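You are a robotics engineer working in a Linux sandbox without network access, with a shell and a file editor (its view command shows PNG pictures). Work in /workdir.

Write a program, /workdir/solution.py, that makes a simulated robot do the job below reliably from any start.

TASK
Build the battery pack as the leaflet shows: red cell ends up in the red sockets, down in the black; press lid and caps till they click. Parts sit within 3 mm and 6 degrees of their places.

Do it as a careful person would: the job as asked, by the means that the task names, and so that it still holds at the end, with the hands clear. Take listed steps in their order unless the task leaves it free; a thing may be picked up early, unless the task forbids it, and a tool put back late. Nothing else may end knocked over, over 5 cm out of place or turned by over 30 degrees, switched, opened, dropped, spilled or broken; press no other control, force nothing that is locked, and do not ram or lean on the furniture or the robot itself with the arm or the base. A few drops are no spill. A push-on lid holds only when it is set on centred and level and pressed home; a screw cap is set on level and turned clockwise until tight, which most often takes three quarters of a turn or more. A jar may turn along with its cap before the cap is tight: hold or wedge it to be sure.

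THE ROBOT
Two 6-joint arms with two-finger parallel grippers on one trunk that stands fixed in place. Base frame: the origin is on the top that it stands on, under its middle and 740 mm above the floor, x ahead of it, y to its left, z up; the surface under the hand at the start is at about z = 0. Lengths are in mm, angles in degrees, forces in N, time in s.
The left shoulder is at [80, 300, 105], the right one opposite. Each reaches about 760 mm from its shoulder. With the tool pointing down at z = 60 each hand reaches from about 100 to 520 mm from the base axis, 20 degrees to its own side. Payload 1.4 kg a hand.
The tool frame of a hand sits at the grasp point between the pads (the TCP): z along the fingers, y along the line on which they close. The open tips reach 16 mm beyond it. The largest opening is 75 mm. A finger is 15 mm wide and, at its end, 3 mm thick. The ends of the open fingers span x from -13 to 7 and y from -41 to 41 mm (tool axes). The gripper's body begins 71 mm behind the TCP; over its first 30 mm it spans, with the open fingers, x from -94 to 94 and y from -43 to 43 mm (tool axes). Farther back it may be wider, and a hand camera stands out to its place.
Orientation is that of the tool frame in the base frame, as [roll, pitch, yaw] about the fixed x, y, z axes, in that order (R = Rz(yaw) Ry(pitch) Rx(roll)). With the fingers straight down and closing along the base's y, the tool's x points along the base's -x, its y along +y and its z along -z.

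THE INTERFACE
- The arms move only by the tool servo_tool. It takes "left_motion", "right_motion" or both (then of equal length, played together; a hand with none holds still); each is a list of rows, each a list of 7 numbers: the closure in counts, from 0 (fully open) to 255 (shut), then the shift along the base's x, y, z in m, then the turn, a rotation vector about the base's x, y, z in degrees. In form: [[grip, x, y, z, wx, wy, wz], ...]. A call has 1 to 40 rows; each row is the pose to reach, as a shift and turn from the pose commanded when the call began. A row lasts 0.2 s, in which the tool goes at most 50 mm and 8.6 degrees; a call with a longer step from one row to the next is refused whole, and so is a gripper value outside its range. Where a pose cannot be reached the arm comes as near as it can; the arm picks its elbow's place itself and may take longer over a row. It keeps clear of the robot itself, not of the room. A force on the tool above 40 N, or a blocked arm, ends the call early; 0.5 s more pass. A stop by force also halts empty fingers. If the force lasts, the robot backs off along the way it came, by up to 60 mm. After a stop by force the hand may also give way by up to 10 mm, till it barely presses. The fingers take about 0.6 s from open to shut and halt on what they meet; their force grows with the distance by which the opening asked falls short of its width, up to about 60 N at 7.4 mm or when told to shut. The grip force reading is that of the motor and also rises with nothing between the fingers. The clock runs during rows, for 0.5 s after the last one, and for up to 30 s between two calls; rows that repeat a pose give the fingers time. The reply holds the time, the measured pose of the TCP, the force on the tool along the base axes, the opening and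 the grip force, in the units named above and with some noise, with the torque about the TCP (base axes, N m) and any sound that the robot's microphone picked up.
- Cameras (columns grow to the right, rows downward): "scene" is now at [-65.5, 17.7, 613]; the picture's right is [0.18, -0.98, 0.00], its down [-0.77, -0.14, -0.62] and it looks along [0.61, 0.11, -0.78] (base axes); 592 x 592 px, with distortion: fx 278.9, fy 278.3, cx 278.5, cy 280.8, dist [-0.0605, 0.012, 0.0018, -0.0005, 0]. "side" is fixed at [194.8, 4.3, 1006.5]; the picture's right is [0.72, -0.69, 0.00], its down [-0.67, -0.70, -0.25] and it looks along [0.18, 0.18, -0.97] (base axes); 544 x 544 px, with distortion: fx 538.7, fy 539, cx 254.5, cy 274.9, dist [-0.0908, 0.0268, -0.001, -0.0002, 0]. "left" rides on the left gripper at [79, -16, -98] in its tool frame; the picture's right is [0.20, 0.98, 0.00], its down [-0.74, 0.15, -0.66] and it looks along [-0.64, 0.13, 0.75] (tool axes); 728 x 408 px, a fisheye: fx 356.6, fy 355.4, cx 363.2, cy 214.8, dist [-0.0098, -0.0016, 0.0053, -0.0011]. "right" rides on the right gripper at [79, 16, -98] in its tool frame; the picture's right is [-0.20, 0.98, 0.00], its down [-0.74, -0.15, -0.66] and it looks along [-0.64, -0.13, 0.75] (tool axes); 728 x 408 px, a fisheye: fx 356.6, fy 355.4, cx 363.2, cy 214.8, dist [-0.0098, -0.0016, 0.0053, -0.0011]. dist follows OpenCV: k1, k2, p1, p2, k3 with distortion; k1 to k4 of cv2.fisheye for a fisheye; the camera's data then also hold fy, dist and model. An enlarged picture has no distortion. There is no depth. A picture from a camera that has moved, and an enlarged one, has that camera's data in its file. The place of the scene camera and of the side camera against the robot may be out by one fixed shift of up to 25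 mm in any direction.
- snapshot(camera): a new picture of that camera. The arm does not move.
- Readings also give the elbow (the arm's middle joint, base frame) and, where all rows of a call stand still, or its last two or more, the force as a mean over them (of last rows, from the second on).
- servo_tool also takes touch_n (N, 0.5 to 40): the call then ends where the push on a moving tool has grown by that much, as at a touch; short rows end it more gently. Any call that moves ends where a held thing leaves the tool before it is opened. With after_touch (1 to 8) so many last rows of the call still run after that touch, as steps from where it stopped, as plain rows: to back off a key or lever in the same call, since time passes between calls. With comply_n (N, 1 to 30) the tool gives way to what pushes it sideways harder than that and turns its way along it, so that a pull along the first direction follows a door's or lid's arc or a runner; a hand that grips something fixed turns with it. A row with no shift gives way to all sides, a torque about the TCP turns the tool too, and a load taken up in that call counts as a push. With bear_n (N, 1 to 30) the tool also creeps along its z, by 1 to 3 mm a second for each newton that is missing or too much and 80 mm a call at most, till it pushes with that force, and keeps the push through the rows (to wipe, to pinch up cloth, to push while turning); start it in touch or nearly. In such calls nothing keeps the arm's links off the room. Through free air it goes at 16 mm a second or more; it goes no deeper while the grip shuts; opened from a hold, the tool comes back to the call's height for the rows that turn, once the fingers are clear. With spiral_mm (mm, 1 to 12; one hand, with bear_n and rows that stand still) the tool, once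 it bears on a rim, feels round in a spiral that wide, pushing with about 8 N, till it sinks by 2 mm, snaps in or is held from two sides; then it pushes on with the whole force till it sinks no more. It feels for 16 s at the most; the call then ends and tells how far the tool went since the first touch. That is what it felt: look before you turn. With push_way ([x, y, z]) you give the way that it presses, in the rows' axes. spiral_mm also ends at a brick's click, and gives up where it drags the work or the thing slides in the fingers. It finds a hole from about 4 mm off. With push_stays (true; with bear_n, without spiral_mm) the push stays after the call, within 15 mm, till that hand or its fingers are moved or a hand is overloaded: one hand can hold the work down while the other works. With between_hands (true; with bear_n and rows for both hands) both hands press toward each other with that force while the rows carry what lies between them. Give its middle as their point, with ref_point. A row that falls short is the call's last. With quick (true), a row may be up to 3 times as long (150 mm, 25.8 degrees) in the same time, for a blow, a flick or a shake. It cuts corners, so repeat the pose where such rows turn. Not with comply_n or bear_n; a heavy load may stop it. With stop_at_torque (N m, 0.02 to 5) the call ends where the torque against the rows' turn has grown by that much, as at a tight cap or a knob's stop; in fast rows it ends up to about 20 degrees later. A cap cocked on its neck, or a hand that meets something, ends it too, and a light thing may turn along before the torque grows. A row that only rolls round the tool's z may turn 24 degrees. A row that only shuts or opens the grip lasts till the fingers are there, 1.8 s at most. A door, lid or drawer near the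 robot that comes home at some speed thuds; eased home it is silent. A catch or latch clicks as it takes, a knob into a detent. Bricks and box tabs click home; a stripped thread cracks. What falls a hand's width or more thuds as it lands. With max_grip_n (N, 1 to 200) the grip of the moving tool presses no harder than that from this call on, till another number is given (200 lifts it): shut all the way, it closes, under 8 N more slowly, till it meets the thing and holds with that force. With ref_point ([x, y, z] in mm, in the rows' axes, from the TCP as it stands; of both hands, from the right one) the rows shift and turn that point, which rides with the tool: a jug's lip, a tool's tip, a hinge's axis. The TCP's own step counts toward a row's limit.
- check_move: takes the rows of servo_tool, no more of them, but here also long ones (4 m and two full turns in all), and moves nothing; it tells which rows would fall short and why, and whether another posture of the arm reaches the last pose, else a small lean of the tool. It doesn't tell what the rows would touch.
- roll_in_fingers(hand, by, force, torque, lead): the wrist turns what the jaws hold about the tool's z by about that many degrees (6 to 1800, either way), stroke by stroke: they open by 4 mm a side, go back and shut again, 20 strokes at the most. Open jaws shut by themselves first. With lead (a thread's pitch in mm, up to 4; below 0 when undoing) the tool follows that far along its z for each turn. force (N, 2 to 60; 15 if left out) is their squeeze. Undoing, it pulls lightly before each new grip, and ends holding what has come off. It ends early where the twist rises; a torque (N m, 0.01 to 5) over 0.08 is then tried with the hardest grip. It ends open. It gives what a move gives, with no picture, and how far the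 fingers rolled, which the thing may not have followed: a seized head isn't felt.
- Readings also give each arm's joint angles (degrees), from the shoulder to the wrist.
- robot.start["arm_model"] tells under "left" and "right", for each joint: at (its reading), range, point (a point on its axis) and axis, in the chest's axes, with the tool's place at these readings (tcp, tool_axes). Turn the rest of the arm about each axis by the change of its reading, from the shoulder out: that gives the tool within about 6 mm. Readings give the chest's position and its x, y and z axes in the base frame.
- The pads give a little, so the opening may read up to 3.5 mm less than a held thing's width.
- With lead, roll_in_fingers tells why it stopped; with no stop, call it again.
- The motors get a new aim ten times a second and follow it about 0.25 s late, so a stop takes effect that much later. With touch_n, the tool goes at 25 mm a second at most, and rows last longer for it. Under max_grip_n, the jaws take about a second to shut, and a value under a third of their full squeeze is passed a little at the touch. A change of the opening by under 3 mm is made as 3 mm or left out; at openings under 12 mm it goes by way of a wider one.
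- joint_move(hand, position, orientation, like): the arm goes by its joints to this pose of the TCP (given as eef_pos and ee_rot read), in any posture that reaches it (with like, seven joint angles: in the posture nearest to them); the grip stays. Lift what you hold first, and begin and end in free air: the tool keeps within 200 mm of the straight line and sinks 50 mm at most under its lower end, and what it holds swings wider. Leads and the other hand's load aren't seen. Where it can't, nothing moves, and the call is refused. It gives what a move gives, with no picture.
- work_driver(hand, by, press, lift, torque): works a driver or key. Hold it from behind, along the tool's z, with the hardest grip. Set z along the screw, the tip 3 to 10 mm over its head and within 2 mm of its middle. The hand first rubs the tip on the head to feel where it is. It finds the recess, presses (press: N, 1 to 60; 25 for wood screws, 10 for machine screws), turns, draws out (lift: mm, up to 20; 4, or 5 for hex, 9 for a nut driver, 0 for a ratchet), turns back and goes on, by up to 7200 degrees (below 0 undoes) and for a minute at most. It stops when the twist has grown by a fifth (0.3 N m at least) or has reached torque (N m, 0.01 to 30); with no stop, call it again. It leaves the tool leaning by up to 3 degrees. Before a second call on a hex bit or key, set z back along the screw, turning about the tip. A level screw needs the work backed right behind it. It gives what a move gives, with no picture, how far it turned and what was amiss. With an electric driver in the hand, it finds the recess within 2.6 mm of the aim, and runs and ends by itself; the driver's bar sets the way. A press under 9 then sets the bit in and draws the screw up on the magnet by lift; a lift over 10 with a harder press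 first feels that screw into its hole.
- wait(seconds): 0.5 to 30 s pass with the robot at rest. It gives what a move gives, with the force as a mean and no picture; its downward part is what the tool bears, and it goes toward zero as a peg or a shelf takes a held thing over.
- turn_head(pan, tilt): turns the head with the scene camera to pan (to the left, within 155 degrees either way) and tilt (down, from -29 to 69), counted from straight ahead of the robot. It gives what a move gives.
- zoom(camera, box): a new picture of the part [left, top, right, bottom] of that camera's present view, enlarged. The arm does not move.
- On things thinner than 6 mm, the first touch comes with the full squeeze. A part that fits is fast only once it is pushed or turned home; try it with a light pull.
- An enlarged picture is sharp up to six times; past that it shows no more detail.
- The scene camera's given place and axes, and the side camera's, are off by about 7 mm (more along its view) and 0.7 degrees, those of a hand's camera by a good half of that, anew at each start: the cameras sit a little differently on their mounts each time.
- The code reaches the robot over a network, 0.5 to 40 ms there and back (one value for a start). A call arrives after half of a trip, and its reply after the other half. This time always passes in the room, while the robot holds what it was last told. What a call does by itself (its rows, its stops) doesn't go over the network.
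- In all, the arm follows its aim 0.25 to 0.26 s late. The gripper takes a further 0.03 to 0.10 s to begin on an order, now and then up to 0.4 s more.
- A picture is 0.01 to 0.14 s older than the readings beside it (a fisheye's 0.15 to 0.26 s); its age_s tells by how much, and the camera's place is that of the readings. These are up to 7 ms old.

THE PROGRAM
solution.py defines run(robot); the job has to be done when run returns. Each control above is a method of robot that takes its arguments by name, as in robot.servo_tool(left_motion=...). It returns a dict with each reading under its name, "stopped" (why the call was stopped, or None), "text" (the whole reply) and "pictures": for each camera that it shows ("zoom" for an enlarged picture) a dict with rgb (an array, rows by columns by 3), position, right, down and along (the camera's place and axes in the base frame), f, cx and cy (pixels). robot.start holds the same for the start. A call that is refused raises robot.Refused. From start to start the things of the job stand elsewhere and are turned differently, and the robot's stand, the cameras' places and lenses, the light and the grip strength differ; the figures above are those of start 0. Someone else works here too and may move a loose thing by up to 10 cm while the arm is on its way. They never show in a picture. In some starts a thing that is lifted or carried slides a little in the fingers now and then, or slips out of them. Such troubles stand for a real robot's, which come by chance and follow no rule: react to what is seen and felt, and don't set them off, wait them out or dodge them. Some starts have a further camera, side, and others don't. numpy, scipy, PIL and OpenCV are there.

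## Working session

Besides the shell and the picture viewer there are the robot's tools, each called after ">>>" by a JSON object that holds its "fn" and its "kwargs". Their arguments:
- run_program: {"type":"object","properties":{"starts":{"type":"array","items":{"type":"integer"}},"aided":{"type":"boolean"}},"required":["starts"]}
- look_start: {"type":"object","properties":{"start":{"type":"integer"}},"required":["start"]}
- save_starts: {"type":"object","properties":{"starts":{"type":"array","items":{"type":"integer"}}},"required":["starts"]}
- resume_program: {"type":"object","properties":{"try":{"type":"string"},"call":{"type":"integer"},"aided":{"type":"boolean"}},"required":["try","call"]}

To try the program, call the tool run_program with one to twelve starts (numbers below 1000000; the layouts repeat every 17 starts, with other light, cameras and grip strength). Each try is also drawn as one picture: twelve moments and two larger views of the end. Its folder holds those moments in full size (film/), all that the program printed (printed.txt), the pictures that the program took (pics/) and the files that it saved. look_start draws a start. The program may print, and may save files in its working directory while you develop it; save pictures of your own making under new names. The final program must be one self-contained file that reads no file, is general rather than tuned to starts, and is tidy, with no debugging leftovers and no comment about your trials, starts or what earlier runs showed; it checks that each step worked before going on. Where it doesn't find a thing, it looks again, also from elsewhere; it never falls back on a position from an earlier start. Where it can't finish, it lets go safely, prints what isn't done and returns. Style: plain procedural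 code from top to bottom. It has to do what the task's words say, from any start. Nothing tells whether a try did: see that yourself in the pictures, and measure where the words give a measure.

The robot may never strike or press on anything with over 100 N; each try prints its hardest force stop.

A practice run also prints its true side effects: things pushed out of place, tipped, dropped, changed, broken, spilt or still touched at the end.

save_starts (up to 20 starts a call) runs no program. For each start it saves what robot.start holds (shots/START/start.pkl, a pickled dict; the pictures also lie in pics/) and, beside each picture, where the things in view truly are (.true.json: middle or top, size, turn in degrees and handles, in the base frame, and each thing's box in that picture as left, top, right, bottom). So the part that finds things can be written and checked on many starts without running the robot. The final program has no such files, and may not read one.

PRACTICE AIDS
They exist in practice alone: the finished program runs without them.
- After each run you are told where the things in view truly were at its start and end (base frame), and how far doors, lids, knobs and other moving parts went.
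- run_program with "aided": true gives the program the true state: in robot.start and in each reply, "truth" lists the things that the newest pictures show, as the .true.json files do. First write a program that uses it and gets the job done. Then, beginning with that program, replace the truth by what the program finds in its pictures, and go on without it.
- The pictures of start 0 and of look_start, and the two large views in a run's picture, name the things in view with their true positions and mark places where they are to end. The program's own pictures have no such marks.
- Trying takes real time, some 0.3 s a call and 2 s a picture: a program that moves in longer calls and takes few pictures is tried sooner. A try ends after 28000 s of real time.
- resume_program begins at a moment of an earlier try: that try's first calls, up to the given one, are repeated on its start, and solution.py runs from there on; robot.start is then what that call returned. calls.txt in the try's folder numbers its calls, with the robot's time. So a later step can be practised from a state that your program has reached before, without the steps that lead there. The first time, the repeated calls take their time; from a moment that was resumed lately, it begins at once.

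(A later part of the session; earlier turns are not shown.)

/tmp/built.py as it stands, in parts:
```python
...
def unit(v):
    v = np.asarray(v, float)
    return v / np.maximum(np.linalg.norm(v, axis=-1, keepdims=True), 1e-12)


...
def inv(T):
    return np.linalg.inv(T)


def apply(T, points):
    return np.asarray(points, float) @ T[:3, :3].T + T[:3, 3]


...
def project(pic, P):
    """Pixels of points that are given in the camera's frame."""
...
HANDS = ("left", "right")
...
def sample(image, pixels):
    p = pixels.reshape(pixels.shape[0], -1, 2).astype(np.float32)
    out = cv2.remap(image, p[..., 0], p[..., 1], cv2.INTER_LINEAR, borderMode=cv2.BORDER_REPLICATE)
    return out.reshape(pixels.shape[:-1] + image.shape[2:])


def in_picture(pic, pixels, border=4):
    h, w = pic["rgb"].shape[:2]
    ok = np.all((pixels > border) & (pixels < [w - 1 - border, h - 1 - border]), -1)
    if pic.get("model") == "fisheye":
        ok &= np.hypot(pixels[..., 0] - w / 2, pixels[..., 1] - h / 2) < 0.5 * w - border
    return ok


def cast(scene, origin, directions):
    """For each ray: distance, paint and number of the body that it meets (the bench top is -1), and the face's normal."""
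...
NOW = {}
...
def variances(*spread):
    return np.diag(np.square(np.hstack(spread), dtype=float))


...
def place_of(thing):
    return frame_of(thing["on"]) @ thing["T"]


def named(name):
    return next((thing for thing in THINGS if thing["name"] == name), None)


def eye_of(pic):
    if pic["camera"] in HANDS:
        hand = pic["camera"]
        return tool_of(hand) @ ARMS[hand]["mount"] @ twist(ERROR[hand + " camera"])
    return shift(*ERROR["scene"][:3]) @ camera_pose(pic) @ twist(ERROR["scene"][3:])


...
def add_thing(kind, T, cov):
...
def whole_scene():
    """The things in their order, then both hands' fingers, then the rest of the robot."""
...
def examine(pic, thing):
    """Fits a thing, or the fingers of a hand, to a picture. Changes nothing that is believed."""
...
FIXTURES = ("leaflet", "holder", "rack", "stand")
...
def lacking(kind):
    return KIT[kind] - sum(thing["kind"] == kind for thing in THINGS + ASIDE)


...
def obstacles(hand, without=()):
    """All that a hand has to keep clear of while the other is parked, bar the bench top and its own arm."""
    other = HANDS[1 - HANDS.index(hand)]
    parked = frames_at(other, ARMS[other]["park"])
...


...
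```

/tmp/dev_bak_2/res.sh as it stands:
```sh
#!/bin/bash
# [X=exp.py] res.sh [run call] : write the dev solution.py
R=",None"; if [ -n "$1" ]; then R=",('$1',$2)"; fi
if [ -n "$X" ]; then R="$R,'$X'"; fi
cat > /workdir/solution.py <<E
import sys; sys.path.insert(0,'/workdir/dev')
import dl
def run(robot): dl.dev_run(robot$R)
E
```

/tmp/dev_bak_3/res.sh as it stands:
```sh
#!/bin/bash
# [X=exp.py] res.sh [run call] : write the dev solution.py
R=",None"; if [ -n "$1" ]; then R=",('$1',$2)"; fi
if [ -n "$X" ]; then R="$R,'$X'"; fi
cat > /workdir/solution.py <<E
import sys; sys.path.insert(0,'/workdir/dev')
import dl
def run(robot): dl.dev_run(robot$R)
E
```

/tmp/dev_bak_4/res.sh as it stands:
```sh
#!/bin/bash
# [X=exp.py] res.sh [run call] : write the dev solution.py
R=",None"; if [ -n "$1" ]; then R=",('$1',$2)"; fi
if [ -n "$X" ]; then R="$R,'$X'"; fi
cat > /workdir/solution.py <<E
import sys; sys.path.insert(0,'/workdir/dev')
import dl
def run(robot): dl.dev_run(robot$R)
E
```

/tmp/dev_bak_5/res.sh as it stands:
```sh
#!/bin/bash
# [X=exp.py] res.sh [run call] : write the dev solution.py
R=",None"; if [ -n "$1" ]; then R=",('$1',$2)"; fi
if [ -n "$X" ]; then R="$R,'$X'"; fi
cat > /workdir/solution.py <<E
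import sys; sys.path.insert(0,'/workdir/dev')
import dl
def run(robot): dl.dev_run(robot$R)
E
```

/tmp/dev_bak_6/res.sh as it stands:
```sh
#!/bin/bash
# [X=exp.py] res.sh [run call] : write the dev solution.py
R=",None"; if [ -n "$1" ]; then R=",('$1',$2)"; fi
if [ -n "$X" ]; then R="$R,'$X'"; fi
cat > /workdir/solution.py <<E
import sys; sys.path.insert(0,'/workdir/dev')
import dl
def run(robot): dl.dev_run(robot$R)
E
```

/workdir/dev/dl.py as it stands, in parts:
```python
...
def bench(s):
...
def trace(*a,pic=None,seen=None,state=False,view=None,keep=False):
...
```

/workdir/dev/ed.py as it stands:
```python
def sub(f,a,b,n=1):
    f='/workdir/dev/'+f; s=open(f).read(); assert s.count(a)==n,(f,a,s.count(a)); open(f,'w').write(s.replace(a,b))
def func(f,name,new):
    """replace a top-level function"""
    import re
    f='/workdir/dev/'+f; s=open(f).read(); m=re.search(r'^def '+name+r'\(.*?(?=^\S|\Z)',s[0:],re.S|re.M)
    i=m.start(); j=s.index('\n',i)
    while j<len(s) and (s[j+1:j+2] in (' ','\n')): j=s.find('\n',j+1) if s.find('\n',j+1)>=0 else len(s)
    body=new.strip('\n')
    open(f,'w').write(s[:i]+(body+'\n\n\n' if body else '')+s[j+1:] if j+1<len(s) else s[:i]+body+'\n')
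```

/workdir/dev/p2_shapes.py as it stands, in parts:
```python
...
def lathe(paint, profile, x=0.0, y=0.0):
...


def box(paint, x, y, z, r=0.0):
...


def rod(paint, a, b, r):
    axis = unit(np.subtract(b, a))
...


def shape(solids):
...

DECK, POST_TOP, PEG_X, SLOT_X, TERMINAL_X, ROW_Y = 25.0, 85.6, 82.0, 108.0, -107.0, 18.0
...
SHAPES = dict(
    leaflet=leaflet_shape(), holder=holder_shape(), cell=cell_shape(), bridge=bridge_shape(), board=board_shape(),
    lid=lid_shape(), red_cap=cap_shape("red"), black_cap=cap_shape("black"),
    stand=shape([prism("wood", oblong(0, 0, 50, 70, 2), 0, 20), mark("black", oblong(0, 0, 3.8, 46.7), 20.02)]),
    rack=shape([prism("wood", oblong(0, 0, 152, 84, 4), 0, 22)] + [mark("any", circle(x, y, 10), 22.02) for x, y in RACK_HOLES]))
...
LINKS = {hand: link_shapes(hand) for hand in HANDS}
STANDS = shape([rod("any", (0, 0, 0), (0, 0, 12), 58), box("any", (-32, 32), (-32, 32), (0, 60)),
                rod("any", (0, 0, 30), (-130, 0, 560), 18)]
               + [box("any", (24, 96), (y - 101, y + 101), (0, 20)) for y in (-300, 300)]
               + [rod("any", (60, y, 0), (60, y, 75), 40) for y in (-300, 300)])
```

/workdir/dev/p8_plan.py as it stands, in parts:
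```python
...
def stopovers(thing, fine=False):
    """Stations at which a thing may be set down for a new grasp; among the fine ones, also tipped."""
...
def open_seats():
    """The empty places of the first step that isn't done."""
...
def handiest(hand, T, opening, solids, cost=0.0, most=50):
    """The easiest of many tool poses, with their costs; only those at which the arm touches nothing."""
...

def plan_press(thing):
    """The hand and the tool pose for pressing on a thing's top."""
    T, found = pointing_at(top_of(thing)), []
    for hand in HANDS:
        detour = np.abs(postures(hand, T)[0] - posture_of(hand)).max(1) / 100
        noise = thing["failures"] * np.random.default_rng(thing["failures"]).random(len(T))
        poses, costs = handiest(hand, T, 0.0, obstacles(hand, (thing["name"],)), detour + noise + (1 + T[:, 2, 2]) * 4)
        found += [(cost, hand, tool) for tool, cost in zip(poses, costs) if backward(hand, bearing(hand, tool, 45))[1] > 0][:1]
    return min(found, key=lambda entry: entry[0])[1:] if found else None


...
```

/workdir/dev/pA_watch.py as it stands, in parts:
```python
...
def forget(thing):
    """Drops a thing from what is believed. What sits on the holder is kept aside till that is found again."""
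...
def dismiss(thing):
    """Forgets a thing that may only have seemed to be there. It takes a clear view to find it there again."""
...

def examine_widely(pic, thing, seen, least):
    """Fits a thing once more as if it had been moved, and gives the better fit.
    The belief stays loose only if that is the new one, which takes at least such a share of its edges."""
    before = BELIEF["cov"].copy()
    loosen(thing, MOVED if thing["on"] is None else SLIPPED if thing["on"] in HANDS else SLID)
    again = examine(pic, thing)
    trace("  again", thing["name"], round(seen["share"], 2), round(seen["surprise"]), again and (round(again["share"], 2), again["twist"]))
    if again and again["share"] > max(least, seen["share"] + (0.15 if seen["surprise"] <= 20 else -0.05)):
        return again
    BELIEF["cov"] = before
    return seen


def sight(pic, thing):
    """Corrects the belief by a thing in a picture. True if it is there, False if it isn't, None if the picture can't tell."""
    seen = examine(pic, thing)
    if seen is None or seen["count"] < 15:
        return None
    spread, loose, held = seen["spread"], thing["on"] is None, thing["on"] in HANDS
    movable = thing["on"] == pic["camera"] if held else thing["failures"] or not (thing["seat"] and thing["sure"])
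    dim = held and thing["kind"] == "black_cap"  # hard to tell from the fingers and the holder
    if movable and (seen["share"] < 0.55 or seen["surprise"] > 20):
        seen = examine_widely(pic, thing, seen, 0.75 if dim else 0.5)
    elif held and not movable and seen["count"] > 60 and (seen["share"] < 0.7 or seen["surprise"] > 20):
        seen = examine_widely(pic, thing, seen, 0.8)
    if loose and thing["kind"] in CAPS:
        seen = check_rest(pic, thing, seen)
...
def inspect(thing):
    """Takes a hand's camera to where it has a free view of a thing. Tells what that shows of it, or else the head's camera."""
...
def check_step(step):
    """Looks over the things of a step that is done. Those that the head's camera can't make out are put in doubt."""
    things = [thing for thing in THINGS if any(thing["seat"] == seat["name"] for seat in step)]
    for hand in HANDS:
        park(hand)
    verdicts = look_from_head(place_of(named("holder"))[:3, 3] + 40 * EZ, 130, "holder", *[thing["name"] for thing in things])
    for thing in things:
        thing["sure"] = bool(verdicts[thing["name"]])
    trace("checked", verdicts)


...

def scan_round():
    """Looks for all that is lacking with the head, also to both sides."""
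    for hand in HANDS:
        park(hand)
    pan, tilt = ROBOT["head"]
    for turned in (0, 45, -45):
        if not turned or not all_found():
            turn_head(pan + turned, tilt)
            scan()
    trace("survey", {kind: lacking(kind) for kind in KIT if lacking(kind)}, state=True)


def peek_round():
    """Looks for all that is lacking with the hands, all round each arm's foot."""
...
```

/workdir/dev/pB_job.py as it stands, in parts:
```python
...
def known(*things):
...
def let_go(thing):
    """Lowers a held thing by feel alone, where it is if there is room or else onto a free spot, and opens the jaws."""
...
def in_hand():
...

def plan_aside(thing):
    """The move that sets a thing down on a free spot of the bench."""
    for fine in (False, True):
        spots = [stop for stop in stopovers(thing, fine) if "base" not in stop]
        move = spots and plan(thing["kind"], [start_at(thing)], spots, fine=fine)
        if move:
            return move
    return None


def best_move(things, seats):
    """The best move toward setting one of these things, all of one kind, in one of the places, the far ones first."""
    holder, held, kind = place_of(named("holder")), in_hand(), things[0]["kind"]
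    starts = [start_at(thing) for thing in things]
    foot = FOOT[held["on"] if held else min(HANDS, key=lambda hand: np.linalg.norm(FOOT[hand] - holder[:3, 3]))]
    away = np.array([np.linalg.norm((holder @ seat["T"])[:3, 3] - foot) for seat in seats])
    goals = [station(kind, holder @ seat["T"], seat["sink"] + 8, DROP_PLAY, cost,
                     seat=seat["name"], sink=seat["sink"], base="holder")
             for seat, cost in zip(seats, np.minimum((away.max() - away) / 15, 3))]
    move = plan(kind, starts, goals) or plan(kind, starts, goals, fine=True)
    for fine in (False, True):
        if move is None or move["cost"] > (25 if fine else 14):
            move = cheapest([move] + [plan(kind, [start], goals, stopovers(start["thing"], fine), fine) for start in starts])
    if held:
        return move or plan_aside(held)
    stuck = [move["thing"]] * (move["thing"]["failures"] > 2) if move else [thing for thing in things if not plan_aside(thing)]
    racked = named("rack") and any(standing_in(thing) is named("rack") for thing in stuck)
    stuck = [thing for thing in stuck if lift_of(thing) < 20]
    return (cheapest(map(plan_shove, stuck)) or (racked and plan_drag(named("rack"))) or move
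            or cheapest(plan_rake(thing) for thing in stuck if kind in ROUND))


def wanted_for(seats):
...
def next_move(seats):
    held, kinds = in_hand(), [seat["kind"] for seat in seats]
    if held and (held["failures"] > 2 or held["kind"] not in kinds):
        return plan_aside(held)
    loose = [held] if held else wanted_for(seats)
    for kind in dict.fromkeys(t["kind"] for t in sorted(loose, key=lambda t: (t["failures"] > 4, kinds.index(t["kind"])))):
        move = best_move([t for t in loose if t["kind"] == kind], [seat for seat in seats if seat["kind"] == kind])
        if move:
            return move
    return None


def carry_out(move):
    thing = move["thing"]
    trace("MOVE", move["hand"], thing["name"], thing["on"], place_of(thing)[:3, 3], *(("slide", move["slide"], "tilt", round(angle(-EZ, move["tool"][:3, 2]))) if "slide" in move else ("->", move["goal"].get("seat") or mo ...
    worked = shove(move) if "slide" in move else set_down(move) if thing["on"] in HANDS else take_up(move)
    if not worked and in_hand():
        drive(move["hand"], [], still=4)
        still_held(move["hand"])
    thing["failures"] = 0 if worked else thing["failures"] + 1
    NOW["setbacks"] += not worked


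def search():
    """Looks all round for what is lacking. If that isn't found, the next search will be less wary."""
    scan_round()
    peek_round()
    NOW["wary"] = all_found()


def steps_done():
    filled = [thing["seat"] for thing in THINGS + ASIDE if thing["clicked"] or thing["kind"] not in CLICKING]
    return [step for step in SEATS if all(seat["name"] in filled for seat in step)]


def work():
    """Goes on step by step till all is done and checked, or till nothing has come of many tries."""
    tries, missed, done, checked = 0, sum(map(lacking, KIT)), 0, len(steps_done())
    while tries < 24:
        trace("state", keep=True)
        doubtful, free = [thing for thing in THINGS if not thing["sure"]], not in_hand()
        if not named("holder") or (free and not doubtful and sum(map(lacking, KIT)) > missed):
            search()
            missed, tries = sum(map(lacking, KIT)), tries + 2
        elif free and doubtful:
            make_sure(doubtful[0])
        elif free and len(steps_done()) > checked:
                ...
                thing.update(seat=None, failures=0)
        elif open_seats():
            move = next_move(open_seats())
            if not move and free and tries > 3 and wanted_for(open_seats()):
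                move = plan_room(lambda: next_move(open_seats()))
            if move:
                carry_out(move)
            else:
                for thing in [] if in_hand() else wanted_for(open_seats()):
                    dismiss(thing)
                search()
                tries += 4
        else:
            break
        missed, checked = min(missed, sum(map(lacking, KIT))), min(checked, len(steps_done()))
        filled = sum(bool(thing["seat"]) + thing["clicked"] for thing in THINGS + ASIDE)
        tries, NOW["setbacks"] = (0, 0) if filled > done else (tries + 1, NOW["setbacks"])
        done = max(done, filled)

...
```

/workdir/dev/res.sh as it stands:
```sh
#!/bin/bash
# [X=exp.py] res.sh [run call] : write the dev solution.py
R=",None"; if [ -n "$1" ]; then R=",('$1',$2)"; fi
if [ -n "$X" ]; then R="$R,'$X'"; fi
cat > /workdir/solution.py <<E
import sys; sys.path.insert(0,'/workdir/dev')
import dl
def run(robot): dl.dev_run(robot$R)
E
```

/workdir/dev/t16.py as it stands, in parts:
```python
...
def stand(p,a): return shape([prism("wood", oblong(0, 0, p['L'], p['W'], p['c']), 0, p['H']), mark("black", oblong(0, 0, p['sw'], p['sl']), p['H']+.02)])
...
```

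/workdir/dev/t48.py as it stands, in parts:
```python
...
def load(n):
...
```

View /tmp/a.png

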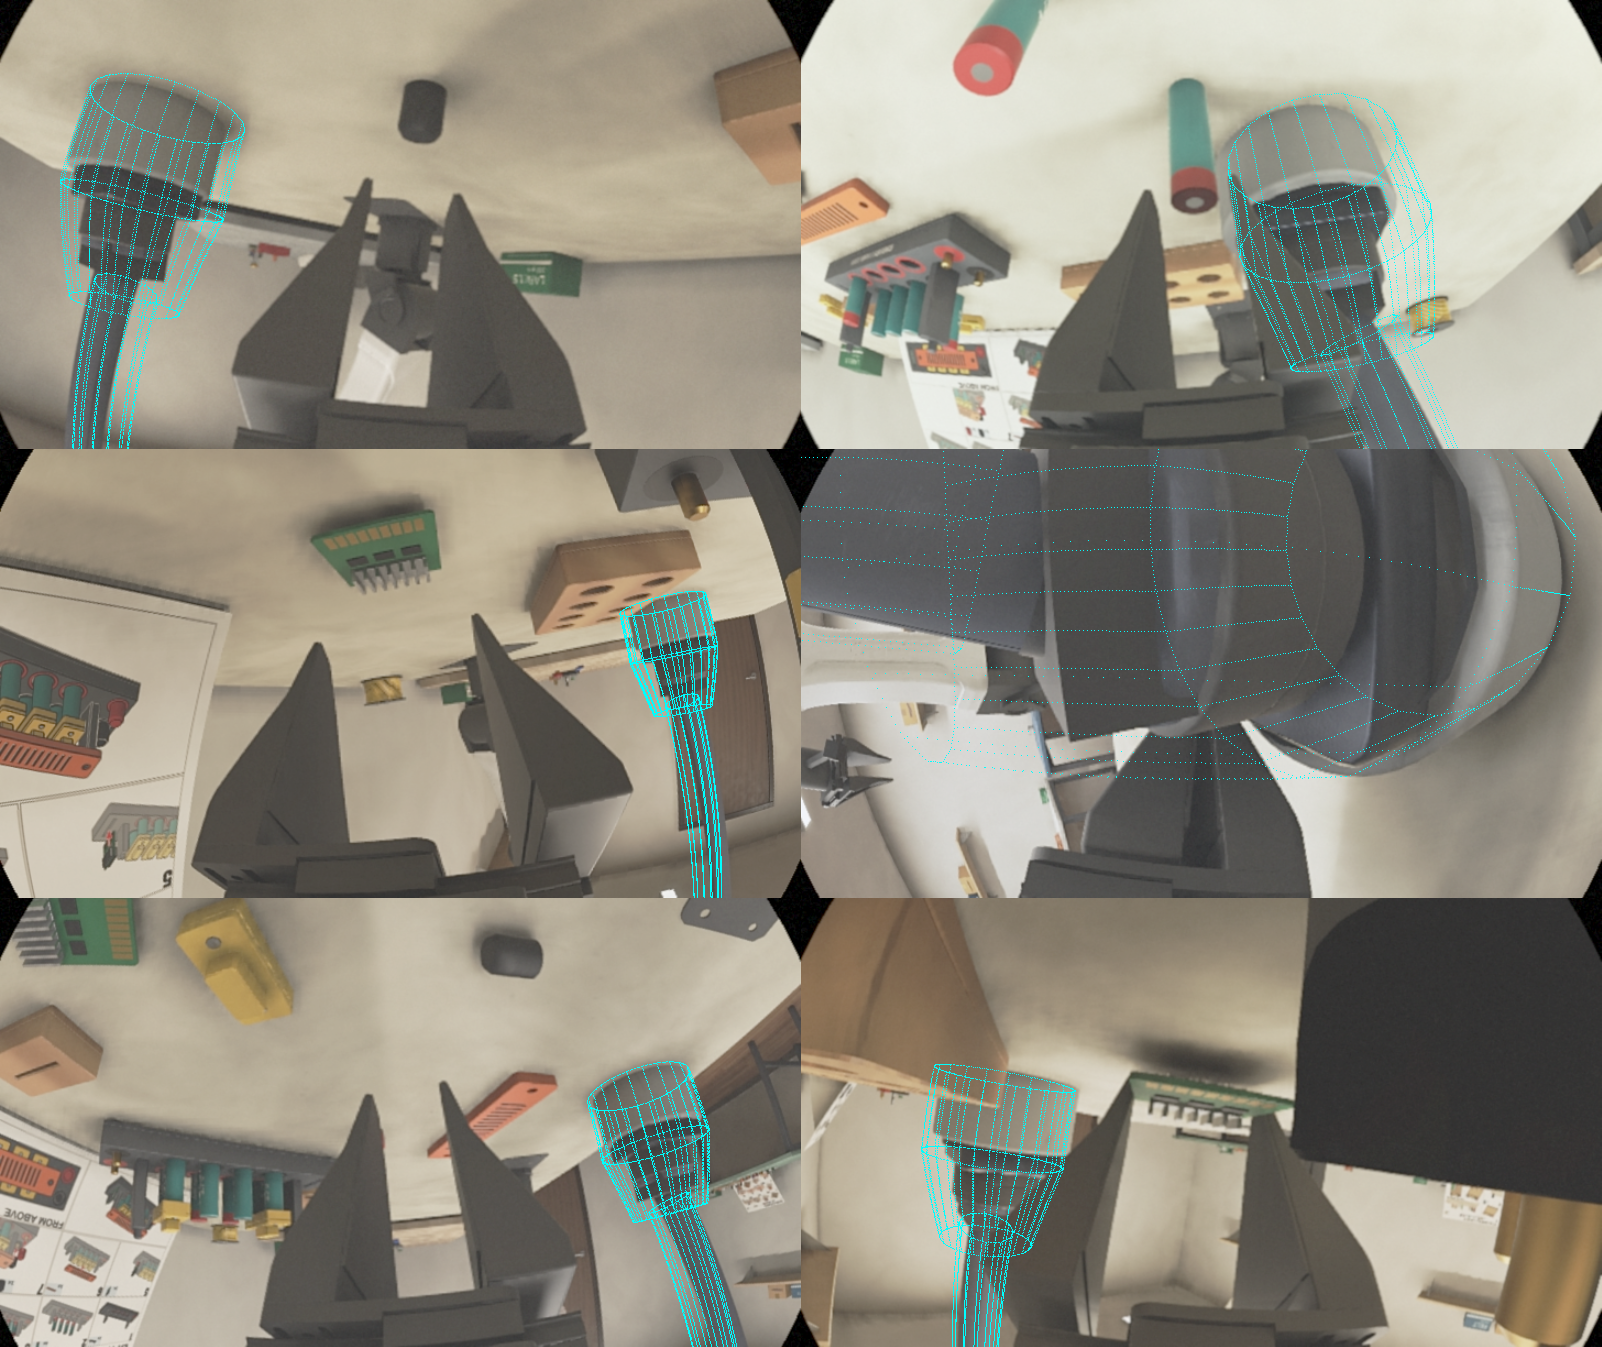

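```bash
cd /workdir/dev; cp -r /workdir/dev /tmp/dev_bak_7 2>/dev/null; python - <<'E'
from ed import *
sub('p2_shapes.py','''STANDS = shape([rod("any", (0, 0, 0), (0, 0, 12), 58), box("any", (-32, 32), (-32, 32), (0, 60)),
                rod("any", (0, 0, 30), (-130, 0, 560), 18)]
''','''STANDS = shape([lathe("any", [(54, 0), (54, 56), (38, 110)], 4), rod("any", (5, 0, 100), (-112, 0, 560), 20)]
''')
sub('pA_watch.py','''def examine_widely(''','''def post_covered(pic):
    """Whether a picture shows none of the brass of the black terminal's post. None if it has no free view of that."""
    scene, C = [part for part in whole_scene() if part[0] is not SHAPES["black_cap"]], eye_of(pic)
    P = apply(place_of(named("holder")), np.mgrid[-3:4:1.5, -3:4:1.5, 2.7:9:2].reshape(3, -1).T + [TERMINAL_X, ROW_Y, DECK])
    ahead, distance = apply(inv(C), P), np.linalg.norm(P - C[:3, 3], axis=1)
    px = project(pic, ahead)
    free = (ahead[:, 2] > 0) & in_picture(pic, px) & (cast(scene, C[:3, 3], unit(P - C[:3, 3]))[0] > distance - 15)
    trace("  post", round(free.mean(), 2), round(pic["f"] / distance.mean(), 1), round(np.percentile(sample(pic["colours"], px)[:, 2], 75), 2))
    if free.mean() < 0.95 or distance.mean() > pic["f"] / 0.9:
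        return None
    return bool(np.percentile(sample(pic["colours"], px)[:, 2], 75) < 0.14)


def examine_widely(''')
sub('pA_watch.py','''picture can't tell."""
    seen = examine(pic, thing)
''','''picture can't tell."""
    if thing["kind"] == "black_cap" and thing["on"] == "holder":  # its outline doesn't show against the holder
        return post_covered(pic)
    seen = examine(pic, thing)
''')
sub('pB_job.py','''def plan_aside(thing):
    """The move that sets a thing down on a free spot of the bench."""
    for fine in (False, True):
        spots = [stop for stop in stopovers(thing, fine) if "base" not in stop]
''','''def plan_aside(thing, or_stand=False):
    """The move that sets a thing down on a free spot of the bench, or the board also in its stand."""
    for fine in (False, True):
        spots = [stop for stop in stopovers(thing, fine) if or_stand or "base" not in stop]
''')
sub('pB_job.py','return move or plan_aside(held)','return move or plan_aside(held, True)')
sub('pB_job.py','''        return plan_aside(held)
    loose''','''        return plan_aside(held, held["failures"] < 5) if held["failures"] < 8 else None
    loose''')
sub('pB_job.py','''    NOW["setbacks"] += not worked
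''','''    NOW["setbacks"] += not worked
    if thing["failures"] > 5 and known(thing) and thing["on"] is None and thing["kind"] not in FIXTURES:
        dismiss(thing)


def look_on_terminal():
    """A lost black cap may sit on its terminal, where no search by colours finds it."""
    for seat in open_seats() if named("holder") and lacking("black_cap") else ():
        if seat["kind"] == "black_cap":
            cap = add_thing("black_cap", seat["T"], variances([0.7] * 3, [1.5] * 3))
            cap.update(on="holder", seat=seat["name"])
            if not inspect(cap):
                forget(cap)
''')
sub('pB_job.py','''    scan_round()
    peek_round()
    NOW["wary"]''','''    look_on_terminal()
    scan_round()
    peek_round()
    NOW["wary"]''')
sub('pB_job.py','''            else:
                for thing in [] if in_hand() else wanted_for(open_seats()):
''','''            elif not free:
                let_go(in_hand())
            else:
                for thing in wanted_for(open_seats()):
''')
sub('pB_job.py','while tries < 24:','while tries < 32:')
sub('p8_plan.py','''    for hand in HANDS:
        T, costs = handiest(hand, tools, opening, obstacles(hand, (thing["name"],)), most=30)
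''','''    for hand in HANDS:
        T, costs = handiest(hand, tools, opening, obstacles(hand, (thing["name"],)), whims(thing, len(tools)), 30)
''')
sub('p8_plan.py','''        noise = thing["failures"] * np.random.default_rng(thing["failures"]).random(len(T))
        poses, costs = handiest(hand, T, 0.0, obstacles(hand, (thing["name"],)), detour + noise + (1 + T[:, 2, 2]) * 4)
''','''        cost = detour + whims(thing, len(T)) + (1 + T[:, 2, 2]) * 4
        poses, costs = handiest(hand, T, 0.0, obstacles(hand, (thing["name"],)), cost)
''')
sub('p8_plan.py','''def plan_press(''','''def whims(thing, count):
    """Chance costs, which grow with the failures at a thing, so that another way is tried."""
    return thing["failures"] * np.random.default_rng(thing["failures"]).random(count)


def plan_press(''')
E
python build.py /tmp/x.py; sed -n 54,57p p2_shapes.py; grep -n "MOVE" ../runs/047_start{618,624,669}/trace.txt | grep "black_cap" | sed -E 's/ +/ /g' | cut -c1-140 | head -12;  grep -n "MOVE.*board" ../runs/047_start{618,624,669}/trace.txt | sed -E 's/ +/ /g' | cut -c1-170
```

```text
2716 lines; over 130: 0
def lathe(paint, profile, x=0.0, y=0.0):
    return solid(paint, np.vstack([at_height(circle(x, y, r), z) for r, z in profile]))


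../runs/047_start618/trace.txt:2742:[860] MOVE right black_cap None [ 480.27 -223.65 8.86] -> black cap at (-107, 18) [258.09 30.04 36.91] t
../runs/047_start618/trace.txt:2770:[875] MOVE right black_cap right [ 481.19 -223.4 20.24] -> black cap at (-107, 18) [258.1 30. 36.92] til
../runs/047_start618/trace.txt:2889:[902] MOVE right black_cap None [250.83 27.55 32.81] -> black cap at (-107, 18) [258.06 30.1 36.9 ] tilt
../runs/047_start618/trace.txt:3135:[941] MOVE left black_cap None [ 46.78 -34.85 11. ] slide [19. 32.91 0. ] tilt 60
../runs/047_start618/trace.txt:3153:[947] MOVE left black_cap None [ 46.73 -34.9 11. ] slide [19. 32.91 0. ] tilt 60
../runs/047_start618/trace.txt:3180:[955] MOVE left black_cap None [ 46.73 -34.9 11. ] slide [19. 32.91 0. ] tilt 60
../runs/047_start618/trace.txt:3196:[961] MOVE left black_cap None [ 46.73 -34.9 11. ] slide [19. 32.91 0. ] tilt 60
../runs/047_start618/trace.txt:3209:[965] MOVE left black_cap None [ 46.73 -34.9 11. ] slide [19. 32.91 0. ] tilt 60
../runs/047_start618/trace.txt:3222:[969] MOVE left black_cap None [ 46.73 -34.9 11. ] slide [19. 32.91 0. ] tilt 60
../runs/047_start618/trace.txt:3242:[975] MOVE left black_cap None [ 46.73 -34.9 11. ] slide [19. 32.91 0. ] tilt 60
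../runs/047_start618/trace.txt:3255:[979] MOVE left black_cap None [ 46.73 -34.9 11. ] slide [19. 32.91 0. ] tilt 60
../runs/047_start618/trace.txt:3282:[987] MOVE left black_cap None [ 46.73 -34.9 11. ] slide [19. 32.91 0. ] tilt 60
../runs/047_start618/trace.txt:1673:[507] MOVE right board None [ 366.1 -106.04 7.19] -> stand [586.96 120.15 5.43] tilt 26 65 grasp [-12.56 0. 52.23]
../runs/047_start618/trace.txt:1704:[522] MOVE right board right [ 366.75 -105.7 18.06] -> stand [587.06 120.07 5.43] tilt 26 65 grasp [-14.09 0. 52.73]
../runs/047_start618/trace.txt:1719:[526] MOVE right board right [586.88 117.94 31.54] -> None [ 238. -105. 7.] tilt 64 28 grasp [-12.59 0.05 57.81]
../runs/047_start618/trace.txt:1754:[543] MOVE left board None [ 238.4 -104.92 7.33] -> stand [583.71 118.05 5.44] tilt 34 55 grasp [-11.69 0. 53.74]
../runs/047_start618/trace.txt:1784:[562] MOVE left board left [ 238.26 -106.64 19.89] -> stand [583.99 117.59 5.44] tilt 33 55 grasp [-13.38 -0. 55.09]
../runs/047_start618/trace.txt:1853:[588] MOVE left board stand [583.58 118.06 5.07] -> board at (108, 0) [473.77 28.81 7. ] tilt 28 30 grasp [-8.5 0. 56.66]
../runs/047_start618/trace.txt:1892:[603] MOVE left board left [581.4 116.37 26.65] -> board at (108, 0) [473.86 28.77 7.01] tilt 28 30 grasp [-8.86 -0. 57.01]
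../runs/047_start624/trace.txt:1750:[534] MOVE left board None [676.85 194.13 6.31] -> None [241. -95.75 7. ] tilt 48 48 grasp [-10.19 0. 30.57]
../runs/047_start624/trace.txt:1793:[546] MOVE left board left [675.82 194.16 16.33] -> None [216.45 18. 7. ] tilt 48 48 grasp [-11.09 -0. 31.3 ]
../runs/047_start624/trace.txt:1839:[569] MOVE left board None [216.37 17.93 6.58] -> stand [585.12 136.77 5.59] tilt 25 65 grasp [-12.56 0. 52.23]
../runs/047_start624/trace.txt:1866:[581] MOVE left board left [217.11 18.11 17. ] -> stand [584.95 136.76 5.59] tilt 25 65 grasp [-12.44 0. 52.08]
../runs/047_start624/trace.txt:1948:[606] MOVE left board stand [584.92 136.91 5.63] -> board at (108, 0) [502.99 41.1 7.2 ] tilt 30 30 grasp [-8.5 0. 56.66]
../runs/047_start624/trace.txt:2015:[623] MOVE left board left [582.59 137.12 27.9 ] -> board at (108, 0) [502.98 41.13 7.19] tilt 31 30 grasp [-8.38 -0. 57.41]
../runs/047_start669/trace.txt:1621:[479] MOVE right board None [ 366.56 -104.7 7.19] -> stand [586.5 122.68 5.4 ] tilt 26 65 grasp [-12.56 0. 52.23]
../runs/047_start669/trace.txt:1652:[494] MOVE right board right [ 365.71 -104.71 19.24] -> stand [586.55 122.9 5.4 ] tilt 26 65 grasp [-12.46 -0. 53.27]
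../runs/047_start669/trace.txt:1681:[505] MOVE right board right [565.8 121.43 44.29] -> None [ 238. -105. 7.] tilt 65 26 grasp [-12.43 0.19 53.42]
../runs/047_start669/trace.txt:1722:[528] MOVE left board None [ 238.17 -104.9 7.09] -> stand [585.11 120.66 5.42] tilt 34 55 grasp [-11.69 0. 53.74]
../runs/047_start669/trace.txt:1751:[547] MOVE left board left [ 238.48 -105.17 17.15] -> stand [585.3 120.99 5.41] tilt 33 55 grasp [-10.77 -0. 56.36]
../runs/047_start669/trace.txt:1819:[574] MOVE left board stand [584.21 121.84 4.85] -> board at (108, 0) [475.46 31.7 7.04] tilt 29 30 grasp [-8.5 0. 56.66]
../runs/047_start669/trace.txt:1859:[590] MOVE left board left [582.99 121.16 27.11] -> board at (108, 0) [475.5 31.67 7.04] tilt 31 30 grasp [-8.93 0. 58.35]
```

```bash
cd /workdir/dev; python - <<'E'
import pickle
S=pickle.load(open('/workdir/runs/047_start618/log.pkl','rb'))[3]; print([n for n in S if 850<n<945])
E
./res.sh 047_start618 912; cat ../solution.py
```

```text
[860, 875, 902, 912, 938, 941]
import sys; sys.path.insert(0,'/workdir/dev')
import dl
def run(robot): dl.dev_run(robot,('047_start618',912))
```

>>> {"fn": "resume_program", "kwargs": {"try": "047_start618", "call": 912, "aided": true}}

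```text
start 618: the program ran to its end; ended at 1728 s after 29 calls; force stops 0; side effects: none; picture: runs/048_start618/film.png
truly, at the start (base frame, mm): cell holder middle [356.0, 30.0, 48.0], turned 6.0 degrees; pack cell middle [96.0, -146.0, 33.0], turned -139.0 degrees; pack cell middle [366.0, 129.0, 33.0], turned -123.0 degrees; pack cell middle [128.0, 25.0, 33.0], turned -127.0 degrees; pack cell middle [54.0, -69.0, 33.0], turned 107.0 degrees; pack cell middle [69.0, 145.0, 38.0], turned 4.0 degrees; pack cell middle [107.0, 107.0, 38.0], turned 4.0 degrees; pack cell middle [143.0, 109.0, 38.0], turned 4.0 degrees; pack cell middle [177.0, 151.0, 38.0], turned 4.0 degrees; contact bridge middle [417.0, 197.0, 12.0], turned 61.0 degrees; contact bridge middle [643.0, 114.0, 12.0], turned 176.0 degrees; contact bridge middle [691.0, 184.0, 12.0], turned -91.0 degrees; contact bridge middle [685.0, -45.0, 12.0], turned -36.0 degrees; balancer board middle [370.0, -122.0, 7.0], turned -58.0 degrees; pack lid middle [380.0, -62.0, 5.0], turned 0.0 degrees; red terminal cap middle [625.0, 11.0, 9.0], turned 23.0 degrees
truly, at the end (base frame, mm): cell holder middle [356.0, 30.0, 48.0], turned 6.0 degrees; pack cell middle [341.0, 10.0, 40.0], turned -161.0 degrees; pack cell middle [307.0, 6.0, 40.0], turned -99.0 degrees; pack cell middle [408.0, 17.0, 40.0], turned 166.0 degrees; pack cell middle [375.0, 14.0, 40.0], turned 37.0 degrees; pack cell middle [303.0, 42.0, 40.0], turned -70.0 degrees; pack cell middle [337.0, 45.0, 40.0], turned -71.0 degrees; pack cell middle [371.0, 49.0, 40.0], turned 33.0 degrees; pack cell middle [405.0, 53.0, 40.0], turned 3.0 degrees; contact bridge middle [406.0, 35.0, 75.0], turned 6.0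 degrees; contact bridge middle [372.0, 31.0, 75.0], turned -173.0 degrees; contact bridge middle [305.0, 25.0, 75.0], turned -174.0 degrees; contact bridge middle [339.0, 28.0, 75.0], turned 6.0 degrees; balancer board middle [463.0, 41.0, 35.0], turned 6.0 degrees; pack lid middle [356.0, 30.0, 92.0], turned 6.0 degrees; red terminal cap middle [251.0, 0.0, 36.0], turned 39.0 degrees
The pack is built.
calls 941 real 90 clock 1727.5
```

```bash
cd /workdir/dev; grep -E "post|pressing" ../runs/048_start618/trace.txt | cut -c1-110; ./res.sh
```

```text
[915]   post 1.0 1.6 -0.06
[923]   post 1.0 1.8 -0.07
[925]   post 1.0 2.0 -0.07
[927]   post 1.0 2.1 -0.07
[933] pressing 12 [-3.2  1.7 10.5] [-2.   -0.32 -1.18] 0
[934] pressing 20 [-1.9  0.1 14.7] [-2.27  0.6  -2.17] 0
[935] pressing 28 [-0.9  1.  19.8] [-3.08  0.31 -3.54] 1
[938]   post 1.0 1.8 -0.07
[941]   post 1.0 2.1 -0.07
```

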